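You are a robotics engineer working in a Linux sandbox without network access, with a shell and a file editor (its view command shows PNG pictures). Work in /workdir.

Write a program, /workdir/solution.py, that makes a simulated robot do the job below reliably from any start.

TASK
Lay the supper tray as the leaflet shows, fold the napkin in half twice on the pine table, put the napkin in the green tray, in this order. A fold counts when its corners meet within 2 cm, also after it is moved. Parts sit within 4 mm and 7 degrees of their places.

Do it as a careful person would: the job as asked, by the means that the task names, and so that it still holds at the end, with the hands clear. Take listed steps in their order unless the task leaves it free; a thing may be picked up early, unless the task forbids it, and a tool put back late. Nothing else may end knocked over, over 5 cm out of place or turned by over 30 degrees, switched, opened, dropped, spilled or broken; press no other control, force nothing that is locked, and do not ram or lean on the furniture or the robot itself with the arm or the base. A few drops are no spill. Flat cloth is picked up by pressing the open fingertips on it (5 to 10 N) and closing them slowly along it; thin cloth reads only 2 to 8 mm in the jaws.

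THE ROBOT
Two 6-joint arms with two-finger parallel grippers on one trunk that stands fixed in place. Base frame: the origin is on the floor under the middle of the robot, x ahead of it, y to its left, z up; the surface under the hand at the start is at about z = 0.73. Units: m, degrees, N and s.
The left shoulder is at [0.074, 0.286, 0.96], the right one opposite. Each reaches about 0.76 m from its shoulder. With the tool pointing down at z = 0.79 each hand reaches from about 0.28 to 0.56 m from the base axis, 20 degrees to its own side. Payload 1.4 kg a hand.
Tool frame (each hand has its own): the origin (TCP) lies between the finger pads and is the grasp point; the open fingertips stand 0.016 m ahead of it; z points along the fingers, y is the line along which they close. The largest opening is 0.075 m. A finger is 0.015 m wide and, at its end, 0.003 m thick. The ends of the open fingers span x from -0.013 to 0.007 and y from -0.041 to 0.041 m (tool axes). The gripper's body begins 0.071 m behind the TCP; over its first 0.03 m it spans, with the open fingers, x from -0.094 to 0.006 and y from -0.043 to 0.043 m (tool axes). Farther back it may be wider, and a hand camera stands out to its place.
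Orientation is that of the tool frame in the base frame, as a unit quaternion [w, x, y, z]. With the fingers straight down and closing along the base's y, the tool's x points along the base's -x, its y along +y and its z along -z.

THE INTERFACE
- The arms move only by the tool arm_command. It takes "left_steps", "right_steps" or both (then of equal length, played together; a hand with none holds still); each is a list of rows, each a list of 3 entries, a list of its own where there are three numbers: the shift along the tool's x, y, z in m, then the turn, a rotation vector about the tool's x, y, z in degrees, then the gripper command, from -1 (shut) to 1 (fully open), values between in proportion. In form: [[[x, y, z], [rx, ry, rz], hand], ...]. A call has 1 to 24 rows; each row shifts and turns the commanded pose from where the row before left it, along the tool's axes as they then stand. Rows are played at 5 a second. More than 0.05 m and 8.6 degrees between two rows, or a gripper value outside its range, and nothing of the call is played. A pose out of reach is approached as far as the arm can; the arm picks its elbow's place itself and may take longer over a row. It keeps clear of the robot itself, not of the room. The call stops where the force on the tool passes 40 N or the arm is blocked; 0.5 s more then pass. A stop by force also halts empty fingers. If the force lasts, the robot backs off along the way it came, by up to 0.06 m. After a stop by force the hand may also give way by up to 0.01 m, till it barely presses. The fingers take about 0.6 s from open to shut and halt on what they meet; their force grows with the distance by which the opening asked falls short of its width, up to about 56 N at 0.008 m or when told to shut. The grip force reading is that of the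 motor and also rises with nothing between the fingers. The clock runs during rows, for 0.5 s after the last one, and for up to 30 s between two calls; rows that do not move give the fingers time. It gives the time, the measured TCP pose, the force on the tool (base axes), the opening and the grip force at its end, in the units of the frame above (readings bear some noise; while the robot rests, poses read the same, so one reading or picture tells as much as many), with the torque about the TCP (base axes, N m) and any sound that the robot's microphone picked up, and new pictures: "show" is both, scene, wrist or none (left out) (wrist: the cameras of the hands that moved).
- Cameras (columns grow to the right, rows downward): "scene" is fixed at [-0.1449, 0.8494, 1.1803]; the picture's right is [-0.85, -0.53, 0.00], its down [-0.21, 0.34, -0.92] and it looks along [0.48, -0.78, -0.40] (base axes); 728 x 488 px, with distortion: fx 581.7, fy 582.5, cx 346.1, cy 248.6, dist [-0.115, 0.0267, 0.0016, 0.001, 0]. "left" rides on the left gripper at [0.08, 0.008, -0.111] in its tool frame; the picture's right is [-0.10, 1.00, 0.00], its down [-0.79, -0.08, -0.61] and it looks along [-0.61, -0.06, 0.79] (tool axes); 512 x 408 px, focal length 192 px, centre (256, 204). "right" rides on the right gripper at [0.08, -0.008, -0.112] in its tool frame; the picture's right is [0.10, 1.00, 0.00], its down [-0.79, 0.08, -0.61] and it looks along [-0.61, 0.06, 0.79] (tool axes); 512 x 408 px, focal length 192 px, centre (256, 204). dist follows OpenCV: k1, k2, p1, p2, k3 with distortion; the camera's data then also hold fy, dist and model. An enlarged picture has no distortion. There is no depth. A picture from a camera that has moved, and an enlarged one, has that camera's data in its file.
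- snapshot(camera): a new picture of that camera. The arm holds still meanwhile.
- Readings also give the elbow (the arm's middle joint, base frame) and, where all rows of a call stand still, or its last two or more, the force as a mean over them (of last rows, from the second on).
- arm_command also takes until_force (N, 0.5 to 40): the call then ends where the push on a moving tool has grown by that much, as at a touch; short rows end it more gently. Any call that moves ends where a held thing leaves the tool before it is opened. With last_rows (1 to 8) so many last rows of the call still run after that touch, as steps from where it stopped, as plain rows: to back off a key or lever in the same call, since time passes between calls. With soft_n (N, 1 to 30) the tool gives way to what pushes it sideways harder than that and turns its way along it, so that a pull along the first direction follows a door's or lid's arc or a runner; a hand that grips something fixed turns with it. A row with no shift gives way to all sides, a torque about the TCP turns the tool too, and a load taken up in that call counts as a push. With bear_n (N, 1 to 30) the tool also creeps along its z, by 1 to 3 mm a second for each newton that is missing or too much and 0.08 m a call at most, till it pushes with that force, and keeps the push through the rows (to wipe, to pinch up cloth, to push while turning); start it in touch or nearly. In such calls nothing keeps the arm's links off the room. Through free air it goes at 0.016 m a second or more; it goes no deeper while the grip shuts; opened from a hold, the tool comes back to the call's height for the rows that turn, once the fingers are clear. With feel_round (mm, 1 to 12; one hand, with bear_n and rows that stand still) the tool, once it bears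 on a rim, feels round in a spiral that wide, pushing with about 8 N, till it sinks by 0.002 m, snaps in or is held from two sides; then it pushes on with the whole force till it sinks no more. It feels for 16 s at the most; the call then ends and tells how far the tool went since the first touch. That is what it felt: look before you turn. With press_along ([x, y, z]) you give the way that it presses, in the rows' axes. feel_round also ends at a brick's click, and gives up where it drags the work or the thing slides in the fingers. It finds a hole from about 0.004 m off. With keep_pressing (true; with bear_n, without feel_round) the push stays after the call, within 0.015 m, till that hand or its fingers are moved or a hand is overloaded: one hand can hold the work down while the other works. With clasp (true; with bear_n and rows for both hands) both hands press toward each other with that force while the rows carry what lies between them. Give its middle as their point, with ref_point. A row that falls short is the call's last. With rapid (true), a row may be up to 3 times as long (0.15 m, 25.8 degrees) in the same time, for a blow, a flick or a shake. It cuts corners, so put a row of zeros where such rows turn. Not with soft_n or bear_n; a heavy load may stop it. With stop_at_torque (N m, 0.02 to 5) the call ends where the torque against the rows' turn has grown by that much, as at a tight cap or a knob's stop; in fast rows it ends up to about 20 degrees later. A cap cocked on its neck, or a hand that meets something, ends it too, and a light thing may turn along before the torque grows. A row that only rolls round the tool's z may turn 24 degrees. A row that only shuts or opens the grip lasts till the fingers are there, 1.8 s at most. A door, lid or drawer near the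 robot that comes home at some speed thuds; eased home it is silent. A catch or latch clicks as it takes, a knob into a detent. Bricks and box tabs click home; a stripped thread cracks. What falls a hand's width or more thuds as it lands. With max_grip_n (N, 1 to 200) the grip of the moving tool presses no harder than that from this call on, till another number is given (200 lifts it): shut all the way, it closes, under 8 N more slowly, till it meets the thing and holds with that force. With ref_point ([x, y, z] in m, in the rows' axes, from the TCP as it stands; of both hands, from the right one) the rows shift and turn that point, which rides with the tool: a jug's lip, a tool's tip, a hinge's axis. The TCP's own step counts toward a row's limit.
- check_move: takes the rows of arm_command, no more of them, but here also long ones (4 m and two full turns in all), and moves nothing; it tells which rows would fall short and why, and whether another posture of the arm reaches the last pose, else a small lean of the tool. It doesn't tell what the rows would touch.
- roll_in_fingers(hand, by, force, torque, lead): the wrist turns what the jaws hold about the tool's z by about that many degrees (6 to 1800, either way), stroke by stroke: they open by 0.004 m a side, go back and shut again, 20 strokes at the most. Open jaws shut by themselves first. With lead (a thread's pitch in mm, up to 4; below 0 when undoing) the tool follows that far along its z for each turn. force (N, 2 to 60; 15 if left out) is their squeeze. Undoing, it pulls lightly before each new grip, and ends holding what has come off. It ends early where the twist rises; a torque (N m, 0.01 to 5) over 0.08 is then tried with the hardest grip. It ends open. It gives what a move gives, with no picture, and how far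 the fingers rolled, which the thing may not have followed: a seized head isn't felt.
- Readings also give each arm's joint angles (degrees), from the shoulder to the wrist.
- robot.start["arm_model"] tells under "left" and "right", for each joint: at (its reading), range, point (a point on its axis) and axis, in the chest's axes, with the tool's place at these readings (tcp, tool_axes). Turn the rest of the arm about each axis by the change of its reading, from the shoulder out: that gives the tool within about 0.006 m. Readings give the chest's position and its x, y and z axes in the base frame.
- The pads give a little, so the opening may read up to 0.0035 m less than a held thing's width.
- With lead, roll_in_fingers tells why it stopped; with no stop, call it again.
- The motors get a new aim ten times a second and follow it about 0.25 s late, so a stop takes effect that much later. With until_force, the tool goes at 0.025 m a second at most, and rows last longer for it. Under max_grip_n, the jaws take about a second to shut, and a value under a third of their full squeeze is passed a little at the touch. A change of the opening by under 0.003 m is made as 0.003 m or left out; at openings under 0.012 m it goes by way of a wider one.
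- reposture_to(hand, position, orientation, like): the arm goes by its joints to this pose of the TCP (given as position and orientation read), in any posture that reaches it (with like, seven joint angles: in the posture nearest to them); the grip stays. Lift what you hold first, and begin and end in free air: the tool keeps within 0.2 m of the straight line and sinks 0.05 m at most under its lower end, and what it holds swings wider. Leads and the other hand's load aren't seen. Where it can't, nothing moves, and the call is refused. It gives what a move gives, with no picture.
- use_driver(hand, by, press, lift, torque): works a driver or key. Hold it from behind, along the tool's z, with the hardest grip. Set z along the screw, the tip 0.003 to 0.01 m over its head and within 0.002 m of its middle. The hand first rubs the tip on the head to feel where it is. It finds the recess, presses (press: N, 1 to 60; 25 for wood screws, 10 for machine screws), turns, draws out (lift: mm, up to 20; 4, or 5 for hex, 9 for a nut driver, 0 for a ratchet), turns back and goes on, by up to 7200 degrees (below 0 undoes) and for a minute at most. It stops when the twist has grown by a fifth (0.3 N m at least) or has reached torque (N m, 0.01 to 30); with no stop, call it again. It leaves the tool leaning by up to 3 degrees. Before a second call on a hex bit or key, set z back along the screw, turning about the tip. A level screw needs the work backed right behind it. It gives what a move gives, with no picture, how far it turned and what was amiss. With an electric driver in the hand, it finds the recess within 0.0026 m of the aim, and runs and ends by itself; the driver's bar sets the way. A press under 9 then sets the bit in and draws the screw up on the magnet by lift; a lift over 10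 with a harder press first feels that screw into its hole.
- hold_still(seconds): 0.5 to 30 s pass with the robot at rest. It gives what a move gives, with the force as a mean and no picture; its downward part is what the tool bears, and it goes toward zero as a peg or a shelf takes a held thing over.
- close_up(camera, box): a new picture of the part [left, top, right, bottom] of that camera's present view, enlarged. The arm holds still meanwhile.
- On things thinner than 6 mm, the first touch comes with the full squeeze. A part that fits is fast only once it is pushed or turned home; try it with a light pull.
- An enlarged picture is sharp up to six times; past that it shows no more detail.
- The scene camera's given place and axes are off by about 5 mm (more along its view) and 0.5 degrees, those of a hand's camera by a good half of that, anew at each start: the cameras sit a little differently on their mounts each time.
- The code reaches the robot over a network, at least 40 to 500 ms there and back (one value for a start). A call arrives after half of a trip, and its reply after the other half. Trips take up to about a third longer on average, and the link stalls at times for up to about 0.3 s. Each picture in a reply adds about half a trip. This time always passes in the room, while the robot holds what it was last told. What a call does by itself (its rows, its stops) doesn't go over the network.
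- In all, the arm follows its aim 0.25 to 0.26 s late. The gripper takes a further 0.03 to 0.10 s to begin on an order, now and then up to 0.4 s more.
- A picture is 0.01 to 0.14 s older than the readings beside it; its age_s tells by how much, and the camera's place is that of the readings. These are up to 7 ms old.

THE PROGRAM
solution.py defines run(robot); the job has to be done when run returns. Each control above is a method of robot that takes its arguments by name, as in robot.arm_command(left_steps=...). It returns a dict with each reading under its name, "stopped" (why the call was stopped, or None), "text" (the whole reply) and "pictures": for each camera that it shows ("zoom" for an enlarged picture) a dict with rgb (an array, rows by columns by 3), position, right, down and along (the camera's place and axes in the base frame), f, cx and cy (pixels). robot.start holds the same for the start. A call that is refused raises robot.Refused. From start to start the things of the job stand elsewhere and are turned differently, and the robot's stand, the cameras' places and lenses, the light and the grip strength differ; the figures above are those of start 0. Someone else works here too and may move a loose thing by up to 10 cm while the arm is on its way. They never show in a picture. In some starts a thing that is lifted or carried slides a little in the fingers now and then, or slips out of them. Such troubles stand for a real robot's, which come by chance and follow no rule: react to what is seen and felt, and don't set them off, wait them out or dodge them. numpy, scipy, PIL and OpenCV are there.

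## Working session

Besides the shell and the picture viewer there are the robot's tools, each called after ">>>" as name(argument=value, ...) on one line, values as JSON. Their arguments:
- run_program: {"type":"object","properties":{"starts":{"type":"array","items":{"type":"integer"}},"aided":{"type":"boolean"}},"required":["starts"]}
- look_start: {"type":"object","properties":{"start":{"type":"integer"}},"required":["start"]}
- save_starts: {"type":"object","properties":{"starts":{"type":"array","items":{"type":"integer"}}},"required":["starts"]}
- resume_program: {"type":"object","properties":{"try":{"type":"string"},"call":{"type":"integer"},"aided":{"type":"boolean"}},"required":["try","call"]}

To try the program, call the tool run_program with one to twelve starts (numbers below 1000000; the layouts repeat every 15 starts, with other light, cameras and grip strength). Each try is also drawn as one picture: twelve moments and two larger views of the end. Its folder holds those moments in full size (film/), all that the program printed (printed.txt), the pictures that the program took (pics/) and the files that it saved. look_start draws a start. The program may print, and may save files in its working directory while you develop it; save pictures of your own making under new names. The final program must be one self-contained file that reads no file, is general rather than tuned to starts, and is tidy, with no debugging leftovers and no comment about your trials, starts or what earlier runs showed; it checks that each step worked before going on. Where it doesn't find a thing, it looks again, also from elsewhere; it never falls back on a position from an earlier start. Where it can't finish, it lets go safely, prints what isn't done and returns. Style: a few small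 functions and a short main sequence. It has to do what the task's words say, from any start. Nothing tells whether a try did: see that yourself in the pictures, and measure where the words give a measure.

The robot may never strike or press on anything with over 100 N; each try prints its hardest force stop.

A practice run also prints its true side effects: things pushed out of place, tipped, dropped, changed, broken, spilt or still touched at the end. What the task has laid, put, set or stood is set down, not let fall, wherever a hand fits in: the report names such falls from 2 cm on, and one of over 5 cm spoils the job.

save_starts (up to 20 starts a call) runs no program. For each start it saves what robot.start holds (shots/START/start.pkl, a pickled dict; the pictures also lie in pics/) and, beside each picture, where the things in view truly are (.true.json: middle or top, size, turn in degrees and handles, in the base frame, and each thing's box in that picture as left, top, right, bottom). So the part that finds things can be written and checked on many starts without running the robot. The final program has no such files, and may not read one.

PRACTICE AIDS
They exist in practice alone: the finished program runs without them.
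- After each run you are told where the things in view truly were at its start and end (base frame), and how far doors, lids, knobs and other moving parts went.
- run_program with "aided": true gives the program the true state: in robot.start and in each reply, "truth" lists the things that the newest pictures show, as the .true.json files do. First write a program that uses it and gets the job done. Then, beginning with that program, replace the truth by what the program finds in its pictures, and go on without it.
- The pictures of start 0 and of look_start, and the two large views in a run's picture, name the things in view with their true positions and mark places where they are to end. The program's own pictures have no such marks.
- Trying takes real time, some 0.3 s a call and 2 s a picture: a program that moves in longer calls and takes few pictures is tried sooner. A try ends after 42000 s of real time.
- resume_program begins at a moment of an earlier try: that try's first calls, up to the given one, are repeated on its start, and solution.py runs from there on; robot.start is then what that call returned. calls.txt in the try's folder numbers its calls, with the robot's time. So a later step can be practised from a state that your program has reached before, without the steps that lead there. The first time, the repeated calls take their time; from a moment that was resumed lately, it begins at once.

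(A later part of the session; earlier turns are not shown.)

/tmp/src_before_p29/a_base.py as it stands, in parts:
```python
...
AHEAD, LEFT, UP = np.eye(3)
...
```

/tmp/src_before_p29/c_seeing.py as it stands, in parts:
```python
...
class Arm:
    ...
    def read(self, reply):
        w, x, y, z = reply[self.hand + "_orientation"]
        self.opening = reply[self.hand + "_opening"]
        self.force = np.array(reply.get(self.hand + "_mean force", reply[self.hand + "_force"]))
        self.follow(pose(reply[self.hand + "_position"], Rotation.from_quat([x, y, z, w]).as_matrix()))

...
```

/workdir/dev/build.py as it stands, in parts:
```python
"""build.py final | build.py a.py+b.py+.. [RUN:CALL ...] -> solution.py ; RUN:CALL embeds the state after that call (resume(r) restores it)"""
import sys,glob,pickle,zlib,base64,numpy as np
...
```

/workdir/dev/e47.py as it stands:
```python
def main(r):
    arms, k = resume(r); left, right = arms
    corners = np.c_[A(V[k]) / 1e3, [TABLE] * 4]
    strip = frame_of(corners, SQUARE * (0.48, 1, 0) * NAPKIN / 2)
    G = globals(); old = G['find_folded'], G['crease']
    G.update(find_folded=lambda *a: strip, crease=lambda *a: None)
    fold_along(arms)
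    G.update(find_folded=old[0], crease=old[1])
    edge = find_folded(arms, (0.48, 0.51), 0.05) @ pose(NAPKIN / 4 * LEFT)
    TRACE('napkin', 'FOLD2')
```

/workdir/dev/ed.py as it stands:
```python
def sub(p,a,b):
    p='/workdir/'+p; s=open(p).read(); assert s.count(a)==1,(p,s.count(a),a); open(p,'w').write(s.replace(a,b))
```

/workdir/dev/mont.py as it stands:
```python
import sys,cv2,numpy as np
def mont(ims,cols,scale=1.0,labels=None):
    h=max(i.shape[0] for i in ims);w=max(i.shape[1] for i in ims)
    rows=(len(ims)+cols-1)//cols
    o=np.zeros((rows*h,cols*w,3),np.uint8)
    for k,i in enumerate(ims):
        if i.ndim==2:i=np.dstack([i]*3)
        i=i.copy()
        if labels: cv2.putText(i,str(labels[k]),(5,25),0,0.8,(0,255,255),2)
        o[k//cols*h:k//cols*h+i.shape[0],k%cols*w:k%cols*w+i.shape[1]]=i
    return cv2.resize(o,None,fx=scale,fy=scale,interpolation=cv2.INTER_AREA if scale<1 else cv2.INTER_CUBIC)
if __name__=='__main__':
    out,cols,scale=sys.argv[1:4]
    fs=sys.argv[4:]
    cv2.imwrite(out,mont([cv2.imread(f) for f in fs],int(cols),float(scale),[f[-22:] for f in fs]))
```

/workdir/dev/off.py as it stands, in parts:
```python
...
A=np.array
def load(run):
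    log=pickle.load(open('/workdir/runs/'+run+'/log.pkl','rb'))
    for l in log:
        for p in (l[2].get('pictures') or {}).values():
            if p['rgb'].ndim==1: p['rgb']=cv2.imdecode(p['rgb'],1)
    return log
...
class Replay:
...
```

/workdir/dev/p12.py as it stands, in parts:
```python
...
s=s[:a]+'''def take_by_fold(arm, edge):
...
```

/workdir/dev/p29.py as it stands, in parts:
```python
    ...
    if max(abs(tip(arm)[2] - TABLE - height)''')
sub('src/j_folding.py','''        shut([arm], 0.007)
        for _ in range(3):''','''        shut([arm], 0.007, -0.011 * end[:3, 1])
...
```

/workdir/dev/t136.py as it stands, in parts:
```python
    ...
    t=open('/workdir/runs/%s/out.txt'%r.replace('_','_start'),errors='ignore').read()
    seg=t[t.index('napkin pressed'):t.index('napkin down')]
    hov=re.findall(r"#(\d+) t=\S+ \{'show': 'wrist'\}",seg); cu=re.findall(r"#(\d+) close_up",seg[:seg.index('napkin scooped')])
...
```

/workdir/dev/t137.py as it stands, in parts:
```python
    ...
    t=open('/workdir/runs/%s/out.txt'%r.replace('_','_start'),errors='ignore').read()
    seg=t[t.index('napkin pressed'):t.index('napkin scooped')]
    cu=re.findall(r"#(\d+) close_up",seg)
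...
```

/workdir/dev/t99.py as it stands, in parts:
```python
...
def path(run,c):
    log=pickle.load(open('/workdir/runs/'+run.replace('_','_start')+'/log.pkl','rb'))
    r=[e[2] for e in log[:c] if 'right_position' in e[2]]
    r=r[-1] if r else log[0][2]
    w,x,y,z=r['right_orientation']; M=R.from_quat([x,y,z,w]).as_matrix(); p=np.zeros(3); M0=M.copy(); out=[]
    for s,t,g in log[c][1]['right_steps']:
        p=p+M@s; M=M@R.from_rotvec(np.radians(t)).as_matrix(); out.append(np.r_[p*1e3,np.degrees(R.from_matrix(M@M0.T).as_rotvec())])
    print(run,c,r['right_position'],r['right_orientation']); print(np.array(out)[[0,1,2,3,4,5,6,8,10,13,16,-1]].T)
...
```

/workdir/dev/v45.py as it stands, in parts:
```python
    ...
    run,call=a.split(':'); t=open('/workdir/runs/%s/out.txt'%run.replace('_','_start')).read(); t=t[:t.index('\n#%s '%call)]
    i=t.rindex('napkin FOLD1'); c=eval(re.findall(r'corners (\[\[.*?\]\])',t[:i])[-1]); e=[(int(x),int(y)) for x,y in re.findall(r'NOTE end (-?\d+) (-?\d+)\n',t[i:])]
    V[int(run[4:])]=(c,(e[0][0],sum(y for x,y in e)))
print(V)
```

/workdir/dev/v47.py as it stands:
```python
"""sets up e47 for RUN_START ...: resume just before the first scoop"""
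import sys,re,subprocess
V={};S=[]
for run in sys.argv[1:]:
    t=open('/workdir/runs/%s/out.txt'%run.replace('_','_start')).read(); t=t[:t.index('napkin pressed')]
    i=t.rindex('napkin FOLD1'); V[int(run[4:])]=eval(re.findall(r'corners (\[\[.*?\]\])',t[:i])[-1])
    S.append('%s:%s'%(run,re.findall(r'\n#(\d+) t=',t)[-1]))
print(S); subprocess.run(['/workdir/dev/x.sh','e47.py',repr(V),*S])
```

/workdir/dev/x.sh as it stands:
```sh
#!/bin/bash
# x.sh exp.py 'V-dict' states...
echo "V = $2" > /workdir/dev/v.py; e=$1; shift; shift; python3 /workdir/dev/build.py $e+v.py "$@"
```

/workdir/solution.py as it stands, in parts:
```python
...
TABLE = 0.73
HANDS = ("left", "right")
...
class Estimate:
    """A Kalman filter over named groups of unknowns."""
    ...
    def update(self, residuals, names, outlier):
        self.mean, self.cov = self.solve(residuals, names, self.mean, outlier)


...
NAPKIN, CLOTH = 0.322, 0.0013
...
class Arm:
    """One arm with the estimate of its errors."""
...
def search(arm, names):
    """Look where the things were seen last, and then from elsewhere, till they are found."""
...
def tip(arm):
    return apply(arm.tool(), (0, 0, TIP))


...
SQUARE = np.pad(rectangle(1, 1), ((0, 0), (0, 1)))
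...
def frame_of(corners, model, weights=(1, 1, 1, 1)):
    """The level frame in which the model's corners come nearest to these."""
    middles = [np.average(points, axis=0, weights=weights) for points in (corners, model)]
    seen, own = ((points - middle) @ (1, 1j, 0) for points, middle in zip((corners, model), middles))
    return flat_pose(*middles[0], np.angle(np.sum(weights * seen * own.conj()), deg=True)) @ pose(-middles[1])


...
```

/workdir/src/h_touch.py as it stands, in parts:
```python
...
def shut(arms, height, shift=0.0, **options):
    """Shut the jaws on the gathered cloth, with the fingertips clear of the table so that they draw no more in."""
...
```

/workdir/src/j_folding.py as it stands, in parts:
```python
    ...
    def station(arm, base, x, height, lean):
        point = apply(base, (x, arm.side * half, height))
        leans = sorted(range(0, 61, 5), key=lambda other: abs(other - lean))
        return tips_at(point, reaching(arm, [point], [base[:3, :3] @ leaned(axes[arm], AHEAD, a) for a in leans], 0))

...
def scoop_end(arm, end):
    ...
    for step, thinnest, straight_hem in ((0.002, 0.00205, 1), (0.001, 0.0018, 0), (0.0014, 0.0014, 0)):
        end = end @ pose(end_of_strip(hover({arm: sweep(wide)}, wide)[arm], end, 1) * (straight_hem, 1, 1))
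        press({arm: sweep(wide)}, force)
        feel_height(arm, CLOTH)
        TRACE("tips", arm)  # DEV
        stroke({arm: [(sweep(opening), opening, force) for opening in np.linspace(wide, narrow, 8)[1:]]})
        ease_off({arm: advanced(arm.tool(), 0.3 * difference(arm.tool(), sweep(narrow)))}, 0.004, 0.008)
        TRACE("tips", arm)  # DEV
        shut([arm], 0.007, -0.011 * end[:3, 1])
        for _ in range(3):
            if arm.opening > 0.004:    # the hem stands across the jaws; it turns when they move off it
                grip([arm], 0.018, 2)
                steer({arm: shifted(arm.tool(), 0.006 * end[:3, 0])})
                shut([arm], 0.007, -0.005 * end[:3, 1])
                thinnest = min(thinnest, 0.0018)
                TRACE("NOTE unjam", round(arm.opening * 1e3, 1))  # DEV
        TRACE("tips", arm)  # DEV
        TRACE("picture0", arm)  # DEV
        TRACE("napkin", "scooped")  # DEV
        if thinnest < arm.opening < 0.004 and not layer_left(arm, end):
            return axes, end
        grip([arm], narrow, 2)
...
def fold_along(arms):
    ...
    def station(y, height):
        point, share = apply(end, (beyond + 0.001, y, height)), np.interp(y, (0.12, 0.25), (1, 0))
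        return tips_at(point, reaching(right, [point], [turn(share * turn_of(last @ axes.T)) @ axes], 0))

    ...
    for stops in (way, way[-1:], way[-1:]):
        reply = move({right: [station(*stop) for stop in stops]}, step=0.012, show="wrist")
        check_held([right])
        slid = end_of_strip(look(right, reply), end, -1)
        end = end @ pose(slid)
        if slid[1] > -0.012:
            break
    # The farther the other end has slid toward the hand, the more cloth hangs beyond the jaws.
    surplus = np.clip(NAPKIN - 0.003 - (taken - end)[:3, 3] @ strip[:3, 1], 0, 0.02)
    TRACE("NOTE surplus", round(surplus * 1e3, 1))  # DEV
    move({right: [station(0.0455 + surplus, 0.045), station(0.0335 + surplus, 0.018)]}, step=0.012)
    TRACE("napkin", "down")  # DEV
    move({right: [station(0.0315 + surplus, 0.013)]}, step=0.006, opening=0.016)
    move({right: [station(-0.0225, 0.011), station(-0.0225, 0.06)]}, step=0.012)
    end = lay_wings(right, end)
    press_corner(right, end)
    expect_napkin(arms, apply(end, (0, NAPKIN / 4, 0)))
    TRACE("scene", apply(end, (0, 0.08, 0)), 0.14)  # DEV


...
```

```bash
cd /workdir/dev && cat > t138.py <<'E'
import glob,re,sys,itertools,numpy as np,collections
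runs=[int(a) for a in sys.argv[1:]] or (100,105,106,115)
R=[]
for f in sorted(glob.glob('/workdir/runs/*_start*/out.txt')):
    run=int(f.split('/')[-2][:3])
    if run not in runs: continue
    t=open(f,errors='ignore').read(); s=int(f.split('start')[1].split('/')[0])
    g=lambda k,t=t:[np.array(eval(x))*1e3 for x in re.findall(r'napkin %s (\[\[.*\]\])'%k,t)]
    if not g('FOLD2') or not g('pressed'): continue
    seg=t[t.index('napkin pressed'):t.index('napkin FOLD2')]
    a=g('pressed')[0]; b=g('FOLD2')[-1]; q=(g('TRAY') or g('FOLD2'))[-1]
    y=(a[1]+a[2]-a[0]-a[3])[:2]; y/=np.linalg.norm(y); M=np.array([[y[1],-y[0]],y])
    rel=((b-b[3])[:3,:2]@M.T).ravel()
    D=lambda q:max(np.linalg.norm(q[i]-q[j]) for i,j in itertools.combinations(range(4),2))
    h=re.findall(r'HELD \[([\d.]+)\] \[(.*?)\]',seg); sur=re.findall(r'surplus (\S+)',seg)
    print('%d_%d L%-2d F2 %2.0f end %2.0f'%(run,s,s%15,D(b),D(q)),'c0 (%3.0f %3.0f) c1 (%3.0f %3.0f) c2 (%3.0f %3.0f)'%tuple(rel),'slide %2.0f'%((g('scooped')[-1]-a)[[0,3],:2]@y).mean(),'sur',*sur,' '.join('%s@%s'%x for x in h))
    if D(b)<24: R.append(rel)
print(len(R),np.mean(R,0).round(1),np.std(R,0).round(1))
E
python3 t138.py 100 105 106 115 116 117 118
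```

```text
100_395 L5  F2 13 end 13 c0 (  5  -8) c1 ( -0 -13) c2 ( -1  -4) slide 12 sur 2.4@7.6
100_396 L6  F2 14 end 13 c0 (  6  -7) c1 (  9 -10) c2 (  8   2) slide 12 sur 2.6@8.8
100_397 L7  F2 25 end 33 c0 ( 11   0) c1 (  6 -24) c2 (  9  -2) slide 26 sur 1.9@6.3 2.2@9.7
100_398 L8  F2 18 end 13 c0 (  5  -5) c1 (-10 -14) c2 ( -8  -3) slide 10 sur 2.4@6.8
100_399 L9  F2 14 end 12 c0 (  3  -7) c1 (  5 -13) c2 (  4  -3) slide 11 sur 2.6@6.4
100_400 L10 F2 29 end 25 c0 (  3  -3) c1 (  2 -29) c2 (  3 -12) slide 15 sur 2.2@12.5
100_401 L11 F2 11 end 13 c0 ( -0  -8) c1 (  1 -10) c2 (  0   1) slide  9 sur 2.6@7.6
100_402 L12 F2 15 end 18 c0 (  4  -8) c1 ( 11  -5) c2 (  9   6) slide  6 sur 2.2@7.3
100_403 L13 F2 18 end 17 c0 (  2 -10) c1 ( -4 -18) c2 ( -8  -6) slide  9 sur 2.6@6.5
100_404 L14 F2 11 end 14 c0 (  2  -9) c1 (  4 -10) c2 ( -0  -1) slide 10 sur 2.5@8.2
100_405 L0  F2 10 end 10 c0 (  5  -5) c1 (  6  -8) c2 (  7   2) slide 13 sur 2.2@8.6
100_406 L1  F2 13 end 14 c0 (  2  -9) c1 ( -1 -13) c2 ( -2  -3) slide 10 sur 2.4@9.1
105_422 L2  F2 71 end 50 c0 (  6 -16) c1 (  7 -50) c2 (-32 -63) slide 14 sur 1.9@7.4 2.4@7.9
105_427 L7  F2 15 end 15 c0 (  6  -6) c1 (  5 -14) c2 (  1  -4) slide 12 sur 2.8@4.5
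105_432 L12 F2 13 end 15 c0 (  4  -8) c1 (  6 -10) c2 (  1   2) slide  9 sur 2.7@7.6
105_433 L13 F2 64 end 67 c0 (  1  -6) c1 (-50  18) c2 ( 12   3) slide 17 sur 10.5@9.5 3.0@7.3
105_434 L14 F2 16 end 13 c0 (  9  -5) c1 ( 12 -10) c2 (  8   1) slide 13 sur 2.7@8.9
105_435 L0  F2 15 end 14 c0 (  2  -7) c1 (  4 -13) c2 (  5   1) slide 10 sur 2.5@7.5
105_436 L1  F2  9 end 12 c0 (  2  -9) c1 (  4  -5) c2 ( -1  -2) slide  7 sur 9.2@6.1
105_437 L2  F2 13 end 12 c0 (  3  -5) c1 (  1 -12) c2 (  2   1) slide  8 sur 2.6@7.2
105_439 L4  F2 18 end 18 c0 (  6  -8) c1 (  9 -16) c2 ( 10  -1) slide  9 sur 2.7@7.9
105_440 L5  F2 13 end 15 c0 (  6  -8) c1 (  3 -13) c2 ( -2  -3) slide 10 sur 6.4@4.7
105_442 L7  F2 18 end 19 c0 (  5  -3) c1 (  6 -17) c2 (  8  -1) slide 29 sur 10.4@11.6 2.6@11.7
105_457 L7  F2 22 end 15 c0 (  5 -11) c1 ( -3 -22) c2 ( -3  -6) slide 11 sur 2.3@7.2
106_397 L7  F2 12 end 14 c0 (  3  -6) c1 (  5 -10) c2 (  3  -2) slide 12 sur 2.5@9.3
106_400 L10 F2 14 end 19 c0 (  3  -5) c1 ( -4 -13) c2 ( -5   1) slide 13 sur 2.5@6.9
106_409 L4  F2 19 end 16 c0 (  4  -7) c1 (  5 -16) c2 ( -1   1) slide 25 sur 1.9@8.0 2.2@12.3
106_411 L6  F2 18 end 13 c0 (  4 -10) c1 (  8 -16) c2 (  7  -3) slide 10 sur 2.5@8.0
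106_422 L2  F2 32 end 33 c0 ( 21   7) c1 ( 17 -22) c2 ( 13 -24) slide 22 sur 7.9@5.0 2.4@6.9
106_433 L13 F2  9 end 11 c0 (  2  -4) c1 (  2  -8) c2 ( -4  -1) slide 13 sur 9.5@7.3 2.0@8.0
106_442 L7  F2  8 end 10 c0 (  2  -5) c1 (  3  -8) c2 (  4   0) slide 12 sur 2.6@9.5
106_457 L7  F2 14 end 14 c0 (  6  -6) c1 (  6 -13) c2 (  5   0) slide 12 sur 3.0@7.6
106_458 L8  F2 23 end 19 c0 (  2  -7) c1 ( -7 -16) c2 (-21  -7) slide 12 sur 2.2@7.8
106_459 L9  F2 16 end 12 c0 (  3  -8) c1 (  2 -16) c2 ( -0  -6) slide 11 sur 2.7@5.9
106_460 L10 F2 13 end 10 c0 ( -0  -6) c1 (  4 -12) c2 (  4  -5) slide 11 sur 2.7@8.4
115_400 L10 F2 35 end 30 c0 (  9 -11) c1 ( 13  -7) c2 (-20  -3) slide 23 sur 0.0 1.5@12.9 2.2@11.3
115_409 L4  F2 57 end 65 c0 ( 13   2) c1 (-28  42) c2 ( -5  -9) slide 22 sur 1.1 2.4@10.2
115_411 L6  F2 19 end 13 c0 (  3  -9) c1 (  8 -17) c2 (  6  -8) slide  7 sur 0.0 2.7@8.2
115_427 L7  F2 21 end 24 c0 ( 12   0) c1 (  4 -19) c2 (  5   1) slide 32 sur 10.0 10.1@7.8 2.4@5.8 2.8@12.3
115_433 L13 F2 13 end 12 c0 (  9  -4) c1 (  5 -12) c2 (  4  -1) slide 10 sur 1.0 2.5@8.3
115_469 L4  F2 13 end 17 c0 (  9 -10) c1 (  6  -7) c2 (  3  -1) slide 13 sur 0.0 2.3@6.2
115_529 L4  F2 19 end 19 c0 (  7  -8) c1 (  6 -17) c2 (  8   1) slide 26 sur 0.0 0.0@6.2 4.0@4.9 2.6@7.2
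115_544 L4  F2 13 end 12 c0 (  5  -6) c1 (  5 -12) c2 (  4  -4) slide 12 sur 0.0 8.7@8.1 2.1@9.5
115_604 L4  F2 35 end 36 c0 (  6  -8) c1 (  0 -24) c2 (  9   7) slide 11 sur 0.0 8.3@7.7 2.6@7.8
115_619 L4  F2 47 end 76 c0 ( 14   1) c1 (-28 -20) c2 ( -2  -8) slide 64 sur 19.8 1.8@11.2 2.4@7.4 8.8@8.0 5.6@9.7 2.0@7.3 2.6@8.2 3.4@13.1
115_634 L4  F2 33 end 37 c0 (  6  -6) c1 ( -6 -32) c2 (-19 -25) slide 18 sur 0.0 1.6@6.4 8.8@8.3 2.2@7.4
116_427 L7  F2 23 end 23 c0 (  6 -10) c1 ( -6  -7) c2 (-14   3) slide 13 sur 9.9 1.8@10.4 2.1@9.6
117_634 L4  F2 22 end 22 c0 (  7  -1) c1 ( -3  -9) c2 (-14  -7) slide 20 sur 11.0 2.2@11.6
118_604 L4  F2 15 end 15 c0 (  8  -1) c1 ( -3  -3) c2 ( -4   6) slide 15 sur 8.9 1.7@13.8 2.6@7.3
39 [  4.5  -6.7   3.  -12.2   0.7  -1.3] [2.5 2.6 5.  4.1 6.8 3.3]
```

```bash
cd /workdir/dev && python3 - <<'E'
from ed import sub
sub('src/j_folding.py','shut([arm], 0.007, -0.011 * end[:3, 1])','shut([arm], 0.007, -0.011 * end[:3, 1] - 0.004 * UP)')
sub('src/j_folding.py','shut([arm], 0.007, -0.005 * end[:3, 1])','shut([arm], 0.007, -0.005 * end[:3, 1] - 0.002 * UP)')
E
python3 v47.py 115_427 115_634 115_529 115_604 106_409 105_442
```

```text
2071 lines
['115_427:301', '115_634:318', '115_529:276', '115_604:273', '106_409:312', '105_442:270']
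```

>>> resume_program(try="115_start427", call=301, aided=true)

```text
start 427: the program ran to its end; ended at 411 s after 40 calls; force stops 0; side effects: none; picture: runs/119_start427/film.png
truly, at the start (base frame, m): rice bowl middle [0.62, -0.2, 0.757], turned -170.0 degrees; relish dish middle [0.544, -0.357, 0.743], turned 109.0 degrees; tea cup middle [0.695, -0.385, 0.759], turned 22.0 degrees; long chopstick middle [0.29, 0.008, 0.747], turned 87.0 degrees; long chopstick middle [0.328, 0.005, 0.747], turned 87.0 degrees; napkin middle [0.507, 0.036, 0.731], its own corners [[0.673, -0.132, 0.731], [0.672, 0.191, 0.731], [0.351, 0.195, 0.735], [0.35, -0.124, 0.731]], 100% lying open; pine table top [0.648, -0.01, 0.73], turned 90.0 degrees; basket top [0.482, 0.301, 0.735], turned -89.0 degrees; chopstick stand middle [0.309, 0.006, 0.736], turned -93.0 degrees; supper tray middle [0.383, -0.285, 0.742], turned -90.0 degrees; green tray middle [0.482, 0.301, 0.745], turned -89.0 degrees
truly, at the end (base frame, m): rice bowl middle [0.406, -0.206, 0.762], turned -167.0 degrees; relish dish middle [0.413, -0.301, 0.748], turned 112.0 degrees; tea cup middle [0.415, -0.379, 0.764], turned 5.0 degrees; long chopstick middle [0.322, -0.286, 0.753], turned 89.0 degrees; long chopstick middle [0.334, -0.285, 0.753], turned 90.0 degrees; napkin middle [0.589, -0.222, 0.734], its own corners [[0.678, -0.295, 0.732], [0.676, -0.286, 0.733], [0.67, -0.278, 0.735], [0.669, -0.292, 0.731]], 27% lying open; pine table top [0.648, -0.01, 0.73], turned 90.0 degrees; basket top [0.482, 0.301, 0.735], turned -89.0 degrees; supper tray middle [0.383, -0.285, 0.742], turned -90.0 degrees; chopstick stand middle [0.309, 0.006, 0.736], turned -93.0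 degrees; green tray middle [0.482, 0.301, 0.745], turned -89.0 degrees
```

>>> resume_program(try="115_start634", call=318, aided=true)

```text
start 634: the program ran to its end; ended at 632 s after 28 calls; force stops 0; side effects: none; picture: runs/120_start634/film.png
truly, at the start (base frame, m): rice bowl middle [0.593, -0.245, 0.757], turned -170.0 degrees; relish dish middle [0.555, -0.375, 0.743], turned 107.0 degrees; tea cup middle [0.656, -0.368, 0.759], turned 129.0 degrees; long chopstick middle [0.318, -0.061, 0.747], turned 112.0 degrees; long chopstick middle [0.354, -0.047, 0.747], turned 112.0 degrees; napkin middle [0.572, -0.002, 0.731], its own corners [[0.726, -0.18, 0.731], [0.748, 0.142, 0.731], [0.426, 0.169, 0.735], [0.405, -0.153, 0.731]], 100% lying open; pine table top [0.648, -0.06, 0.73], turned 90.0 degrees; basket top [0.424, 0.273, 0.735], turned -80.0 degrees; chopstick stand middle [0.336, -0.054, 0.736], turned -68.0 degrees; supper tray middle [0.383, -0.335, 0.742], turned -90.0 degrees; green tray middle [0.424, 0.273, 0.745], turned -80.0 degrees
truly, at the end (base frame, m): rice bowl middle [0.404, -0.257, 0.762], turned -168.0 degrees; relish dish middle [0.411, -0.354, 0.748], turned 108.0 degrees; tea cup middle [0.411, -0.429, 0.764], turned 100.0 degrees; long chopstick middle [0.32, -0.335, 0.753], turned 90.0 degrees; long chopstick middle [0.331, -0.335, 0.753], turned 90.0 degrees; napkin middle [0.581, -0.225, 0.735], its own corners [[0.67, -0.288, 0.732], [0.67, -0.291, 0.734], [0.664, -0.282, 0.741], [0.663, -0.283, 0.731]], 27% lying open; pine table top [0.648, -0.06, 0.73], turned 90.0 degrees; basket top [0.424, 0.278, 0.735], turned -79.0 degrees; chopstick stand middle [0.336, -0.054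, 0.736], turned -68.0 degrees; green tray middle [0.424, 0.278, 0.745], turned -79.0 degrees; supper tray middle [0.383, -0.335, 0.742], turned -90.0 degrees
```

>>> resume_program(try="115_start604", call=273, aided=true)

```text
start 604: the program ran to its end; ended at 470 s after 39 calls; force stops 0; side effects: none; picture: runs/121_start604/film.png
truly, at the start (base frame, m): rice bowl middle [0.593, -0.245, 0.757], turned -170.0 degrees; relish dish middle [0.555, -0.375, 0.743], turned 107.0 degrees; tea cup middle [0.656, -0.368, 0.759], turned 129.0 degrees; long chopstick middle [0.318, -0.061, 0.747], turned 112.0 degrees; long chopstick middle [0.354, -0.047, 0.747], turned 112.0 degrees; napkin middle [0.572, -0.002, 0.731], its own corners [[0.726, -0.18, 0.731], [0.748, 0.142, 0.731], [0.426, 0.169, 0.735], [0.405, -0.153, 0.731]], 100% lying open; pine table top [0.648, -0.06, 0.73], turned 90.0 degrees; basket top [0.424, 0.273, 0.735], turned -80.0 degrees; chopstick stand middle [0.336, -0.054, 0.736], turned -68.0 degrees; supper tray middle [0.383, -0.335, 0.742], turned -90.0 degrees; green tray middle [0.424, 0.273, 0.745], turned -80.0 degrees
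truly, at the end (base frame, m): rice bowl middle [0.405, -0.256, 0.762], turned -168.0 degrees; relish dish middle [0.412, -0.353, 0.748], turned 108.0 degrees; tea cup middle [0.412, -0.429, 0.764], turned 115.0 degrees; long chopstick middle [0.323, -0.334, 0.753], turned 90.0 degrees; long chopstick middle [0.331, -0.335, 0.753], turned 90.0 degrees; napkin middle [0.572, -0.236, 0.734], its own corners [[0.659, -0.304, 0.731], [0.656, -0.315, 0.731], [0.653, -0.302, 0.74], [0.655, -0.293, 0.731]], 28% lying open; pine table top [0.648, -0.06, 0.73], turned 90.0 degrees; basket top [0.425, 0.272, 0.735], turned -80.0 degrees; chopstick stand middle [0.336, -0.054, 0.736], turned -68.0 degrees; green tray middle [0.425, 0.272, 0.745], turned -80.0 degrees; supper tray middle [0.383, -0.335, 0.742], turned -90.0 degrees
```

```bash
cd /workdir/dev; python3 t138.py 119 120 121
```

```text
119_427 L7  F2 19 end 19 c0 (  8  -4) c1 (  8   5) c2 (  3  14) slide 16 sur 14.0 1.8@9.4 2.8@5.0
120_634 L4  F2 13 end 13 c0 (  6  -6) c1 (  5  -9) c2 (  1   1) slide 10 sur 3.1 2.2@5.3
121_604 L4  F2 22 end 22 c0 (  2 -11) c1 ( -2 -22) c2 ( -3  -9) slide 12 sur 0.0 1.7@5.7 2.3@5.5
3 [ 5.6 -7.3  3.7 -8.7  0.3  2. ] [ 2.5  3.   4.4 10.9  2.7  9.1]
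```

```bash
cd /workdir/dev; sed -n 34,50p off.py | cut -c1-220; cat > t139.py <<'E'
from off import *
import re,itertools,os
runs=[int(a) for a in sys.argv[1:]]
cache=pickle.load(open('t139.pkl','rb')) if os.path.exists('t139.pkl') else {}
for f in sorted(glob.glob('/workdir/runs/*_start*/out.txt')):
    name=f.split('/')[-2]; run=int(name[:3])
    if run not in runs or name in cache: continue
    t=open(f,errors='ignore').read(); s=int(name.split('start')[1])
    g=lambda k,t=t:[np.array(eval(x))*1e3 for x in re.findall(r'napkin %s (\[\[.*\]\])'%k,t)]
    if not g('FOLD2') or not g('pressed'): continue
    seg=t[t.index('napkin pressed'):t.index('napkin down')]
    t1=t if 'napkin FOLD1' in t and re.search(r'corners \[\[',t[:t.index('napkin FOLD1')]) else None
    if t1: c=eval(re.findall(r'corners (\[\[.*?\]\])',t[:t.index('napkin FOLD1')])[-1])
    else: c=eval(re.search(r'\nV = (.*)',open(f.replace('out.txt','solution.py')).read())[1])[s]
    strip=frame_of(np.c_[A(c)/1e3,[TABLE]*4],SQUARE*(0.48,1,0)*NAPKIN/2); Y=strip[:3,1]
    i=seg.rindex('napkin scooped'); call=int(re.findall(r'\n#(\d+) ',seg[i:])[0])
    e1=[int(y) for x,y in re.findall(r'NOTE end (-?\d+) (-?\d+)\n',seg[:i])]; e2=[int(y) for x,y in re.findall(r'NOTE end (-?\d+) (-?\d+)\n',seg[i:])]
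    log=pickle.load(open(f.replace('out.txt','log.pkl'),'rb'))
    e,st,_=pickle.loads(log[call][3]); est=Estimate(); r=Replay(log)
    for p in log[0][2]['pictures'].values():
        if p['rgb'].ndim==1: p['rgb']=cv2.imdecode(p['rgb'],1)
    arms=[Arm(r,h,est) for h in HANDS]; est.__dict__.update(e)
    for a,d in zip(arms,st): a.__dict__.update(d)
    ty=(tip(arms[1])-strip[:3,3])@Y*1e3; tz=(tip(arms[1])[2]-TABLE)*1e3
    a=g('pressed')[0]; b=g('FOLD2')[-1]; rel=((b-b[3])[:3,:2]@Y[:2]); sur=[float(x) for x in re.findall(r'surplus (\S+)',seg)] or [0]
    sc=g('scooped')[-1]; dn=g('down')[-1]
    cache[name]=dict(free=ty+161-sum(e2),D=322+sum(e1)-sum(e2),sur=sur[0],c=rel,n=len(e1),tz=tz,h=float(re.findall(r'HELD \[([\d.]+)\]',seg)[-1]),carry=((dn-sc)[[0,3],:2]@Y[:2]).mean(),e2=e2)
pickle.dump(cache,open('t139.pkl','wb'))
R=[]
for k,x in sorted(cache.items()):
    if int(k[:3]) not in runs: continue
    y=(x['c'][1]-x['c'][0]+x['c'][2])/2-x['sur']
    print(k,'free %.0f D %.0f sur %.0f n %d h %.1f z %.1f carry %.0f'%(x['free'],x['D'],x['sur'],x['n'],x['h'],x['tz'],x['carry']),x['e2'],'c',x['c'].round(),'y0 %.0f'%y)
    if x['c'][1]<20 and y>-35: R.append((x['free'],x['D'],x['tz'],y))
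R=A(R)
for cols in ([],[0],[1],[0,2],[0,1]):
    X=np.c_[R[:,cols]-R[:,cols].mean(0),np.ones(len(R))]; w=np.linalg.lstsq(X,R[:,3],rcond=None)[0]; print(cols,w.round(2),R[:,cols].mean(0).round(1),'sd',(X@w-R[:,3]).std().round(2))
E
timeout 560 python3 t139.py 100 105 106 115 116 117 118 119 120 121
```

```text
def at_call(log,i):
    """arms in the state before call i, then having read its reply"""
    e,st,extra=pickle.loads(log[i][3]); est=Estimate(); r=Replay(log); r.i=i; arms={h:Arm(r,h,est) for h in HANDS}; est.__dict__.update(e)
    for a,d in zip(arms.values(),st):
        a.__dict__.update(d)
        if a.hand+'_position' in log[i][2]: a.read(log[i][2])
    return arms
def view_at(log,i,h=None):
    arms=at_call(log,i); h=log[i][1].get('camera',h); P=log[i][2]['pictures']
    return View(arms[h],P.get('zoom') or P[h])
def truth_at(log,i):
    T={}
    for l in log[:i+1]:
        st=[t for t in l[2].get('truth') or [] if t['name']=='long chopstick']
        if st: T['sticks']=st
        for t in l[2].get('truth') or []: T[t['name']]=t
    return T
100_start395 free 285 D 313 sur 0 n 1 h 2.4 z 7.6 carry -1 [10] c [ -8. -13.  -4.] y0 -5
100_start396 free 280 D 307 sur 0 n 1 h 2.6 z 8.8 carry -2 [14] c [ -7. -10.   2.] y0 -0
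100_start397 free 272 D 301 sur 0 n 2 h 2.2 z 9.7 carry -2 [27] c [  0. -24.  -2.] y0 -13
100_start398 free 281 D 310 sur 0 n 1 h 2.4 z 6.8 carry -1 [12] c [ -5. -14.  -3.] y0 -6
100_start399 free 287 D 312 sur 0 n 1 h 2.6 z 6.4 carry -2 [11] c [ -7. -13.  -3.] y0 -5
100_start400 free 285 D 310 sur 0 n 1 h 2.2 z 12.5 carry -1 [13] c [ -3. -29. -12.] y0 -19
100_start401 free 285 D 310 sur 0 n 1 h 2.6 z 7.6 carry -1 [9] c [ -8. -10.   1.] y0 -1
100_start402 free 286 D 314 sur 0 n 1 h 2.2 z 7.3 carry -2 [4] c [-8. -5.  6.] y0 4
100_start403 free 286 D 314 sur 0 n 1 h 2.6 z 6.5 carry -3 [6] c [-10. -18.  -6.] y0 -7
100_start404 free 285 D 311 sur 0 n 1 h 2.5 z 8.2 carry -4 [8] c [ -9. -10.  -1.] y0 -1
100_start405 free 285 D 308 sur 0 n 1 h 2.2 z 8.6 carry -1 [12] c [-5. -7.  3.] y0 0
100_start406 free 287 D 311 sur 0 n 1 h 2.4 z 9.1 carry -4 [9] c [ -9. -13.  -3.] y0 -3
105_start422 free 282 D 307 sur 0 n 2 h 2.4 z 7.9 carry -3 [17] c [-16. -49. -66.] y0 -50
105_start427 free 287 D 311 sur 0 n 1 h 2.8 z 4.5 carry -1 [12] c [ -6. -14.  -4.] y0 -6
105_start432 free 283 D 311 sur 0 n 1 h 2.7 z 7.6 carry -1 [9] c [ -8. -10.   2.] y0 0
105_start433 free 279 D 309 sur 0 n 2 h 3.0 z 7.3 carry -1 [17] c [-6. 17.  3.] y0 13
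105_start434 free 281 D 307 sur 0 n 1 h 2.7 z 8.9 carry -3 [12] c [ -5. -10.   1.] y0 -2
105_start435 free 287 D 312 sur 0 n 1 h 2.5 z 7.5 carry -2 [9] c [ -7. -13.   1.] y0 -3
105_start436 free 287 D 315 sur 0 n 1 h 9.2 z 12.9 carry -0 [6] c [-9. -5. -2.] y0 1
105_start437 free 286 D 313 sur 0 n 1 h 2.6 z 7.2 carry -2 [8] c [ -5. -12.   1.] y0 -3
105_start439 free 287 D 314 sur 0 n 1 h 2.7 z 7.9 carry -1 [10] c [ -8. -16.  -1.] y0 -4
105_start440 free 282 D 313 sur 0 n 1 h 6.4 z 10.5 carry -1 [9] c [ -8. -13.  -3.] y0 -4
105_start442 free 268 D 299 sur 0 n 2 h 2.6 z 11.7 carry -1 [29] c [ -3. -17.  -1.] y0 -8
105_start457 free 287 D 315 sur 0 n 1 h 2.3 z 7.2 carry -3 [8] c [-11. -22.  -6.] y0 -8
106_start397 free 285 D 309 sur 0 n 1 h 2.5 z 9.3 carry -2 [12] c [ -6. -10.  -2.] y0 -3
106_start400 free 284 D 312 sur 0 n 1 h 2.5 z 6.9 carry -1 [11] c [ -5. -13.   1.] y0 -4
106_start409 free 285 D 309 sur 0 n 2 h 2.2 z 12.3 carry -2 [28] c [ -7. -16.   1.] y0 -4
106_start411 free 281 D 310 sur 0 n 1 h 2.5 z 8.0 carry -3 [12] c [-10. -15.  -3.] y0 -4
106_start422 free 271 D 297 sur 0 n 1 h 2.4 z 6.9 carry -1 [24] c [  8. -21. -23.] y0 -26
106_start433 free 284 D 308 sur 0 n 1 h 2.0 z 8.0 carry -1 [12] c [-4. -8. -1.] y0 -3
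106_start442 free 286 D 310 sur 0 n 1 h 2.6 z 9.5 carry -0 [12] c [-5. -8.  0.] y0 -1
106_start457 free 285 D 313 sur 0 n 1 h 3.0 z 7.6 carry -2 [11] c [ -6. -13.   0.] y0 -3
106_start458 free 285 D 311 sur 0 n 1 h 2.2 z 7.8 carry -0 [12] c [ -7. -16.  -7.] y0 -8
106_start459 free 287 D 313 sur 0 n 1 h 2.7 z 5.9 carry -1 [10] c [ -8. -16.  -6.] y0 -7
106_start460 free 286 D 314 sur 0 n 1 h 2.7 z 8.4 carry -1 [10] c [ -6. -12.  -5.] y0 -6
115_start400 free 280 D 309 sur 0 n 2 h 2.2 z 11.3 carry -1 [26] c [-10.  -6.  -5.] y0 -0
115_start409 free 285 D 308 sur 1 n 1 h 2.4 z 10.2 carry -1 [21] c [ 2. 41. -9.] y0 13
115_start411 free 287 D 314 sur 0 n 1 h 2.7 z 8.2 carry -4 [6] c [ -9. -17.  -8.] y0 -8
115_start427 free 268 D 299 sur 10 n 2 h 2.8 z 12.3 carry -1 [32] c [  0. -19.   1.] y0 -19
115_start433 free 280 D 309 sur 1 n 1 h 2.5 z 8.3 carry -1 [10] c [ -4. -12.  -1.] y0 -5
115_start469 free 287 D 314 sur 0 n 1 h 2.3 z 6.2 carry -1 [15] c [-10.  -7.  -1.] y0 1
115_start529 free 284 D 311 sur 0 n 3 h 2.6 z 7.2 carry -3 [26] c [ -8. -17.   1.] y0 -4
115_start544 free 290 D 313 sur 0 n 1 h 2.1 z 9.5 carry -1 [14] c [ -6. -12.  -4.] y0 -5
115_start604 free 291 D 317 sur 0 n 1 h 2.6 z 7.8 carry -3 [10] c [ -8. -24.   7.] y0 -5
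115_start619 free 299 D 306 sur 20 n 5 h 3.4 z 13.1 carry 0 [34] c [  1. -20.  -8.] y0 -34
115_start634 free 289 D 310 sur 0 n 2 h 2.2 z 7.4 carry -1 [16] c [ -6. -33. -25.] y0 -26
116_start427 free 276 D 309 sur 10 n 2 h 2.1 z 9.6 carry -1 [11] c [-10.  -7.   3.] y0 -7
117_start634 free 275 D 308 sur 11 n 1 h 2.2 z 11.6 carry -1 [19] c [-1. -9. -7.] y0 -18
118_start604 free 277 D 310 sur 9 n 2 h 2.6 z 7.3 carry -0 [16] c [-1. -3.  6.] y0 -7
119_start427 free 274 D 305 sur 14 n 2 h 2.8 z 5.0 carry -4 [14] c [-4.  5. 14.] y0 -3
120_start634 free 284 D 316 sur 3 n 1 h 2.2 z 5.3 carry -1 [11] c [-6. -9.  1.] y0 -4
121_start604 free 289 D 321 sur 0 n 2 h 2.3 z 5.5 carry -6 [7] c [-11. -22.  -9.] y0 -10
[] [-6.03] [] sd 7.84
[0] [ 0.06 -6.03] [283.3] sd 7.83
[1] [ 0.67 -6.03] [310.3] sd 7.26
[0, 2] [ 0.   -1.13 -6.03] [283.3   8.4] sd 7.48
[0, 1] [-0.66  1.3  -6.03] [283.3 310.3] sd 6.76
```

```bash
cd /workdir/dev && python3 - <<'E'
from ed import sub
sub('src/j_folding.py','np.clip(NAPKIN - 0.003 - (taken - end)[:3, 3] @ strip[:3, 1], 0, 0.02)','np.clip(NAPKIN - 0.011 - (taken - end)[:3, 3] @ strip[:3, 1], 0, 0.015)')
sub('src/j_folding.py','station(0.0455 + surplus, 0.045), station(0.0335 + surplus, 0.018)','station(0.047 + surplus, 0.045), station(0.035 + surplus, 0.018)')
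sub('src/j_folding.py','station(0.0315 + surplus, 0.013)','station(0.033 + surplus, 0.013)')
E
python3 build.py
```

```text
2060 lines
```

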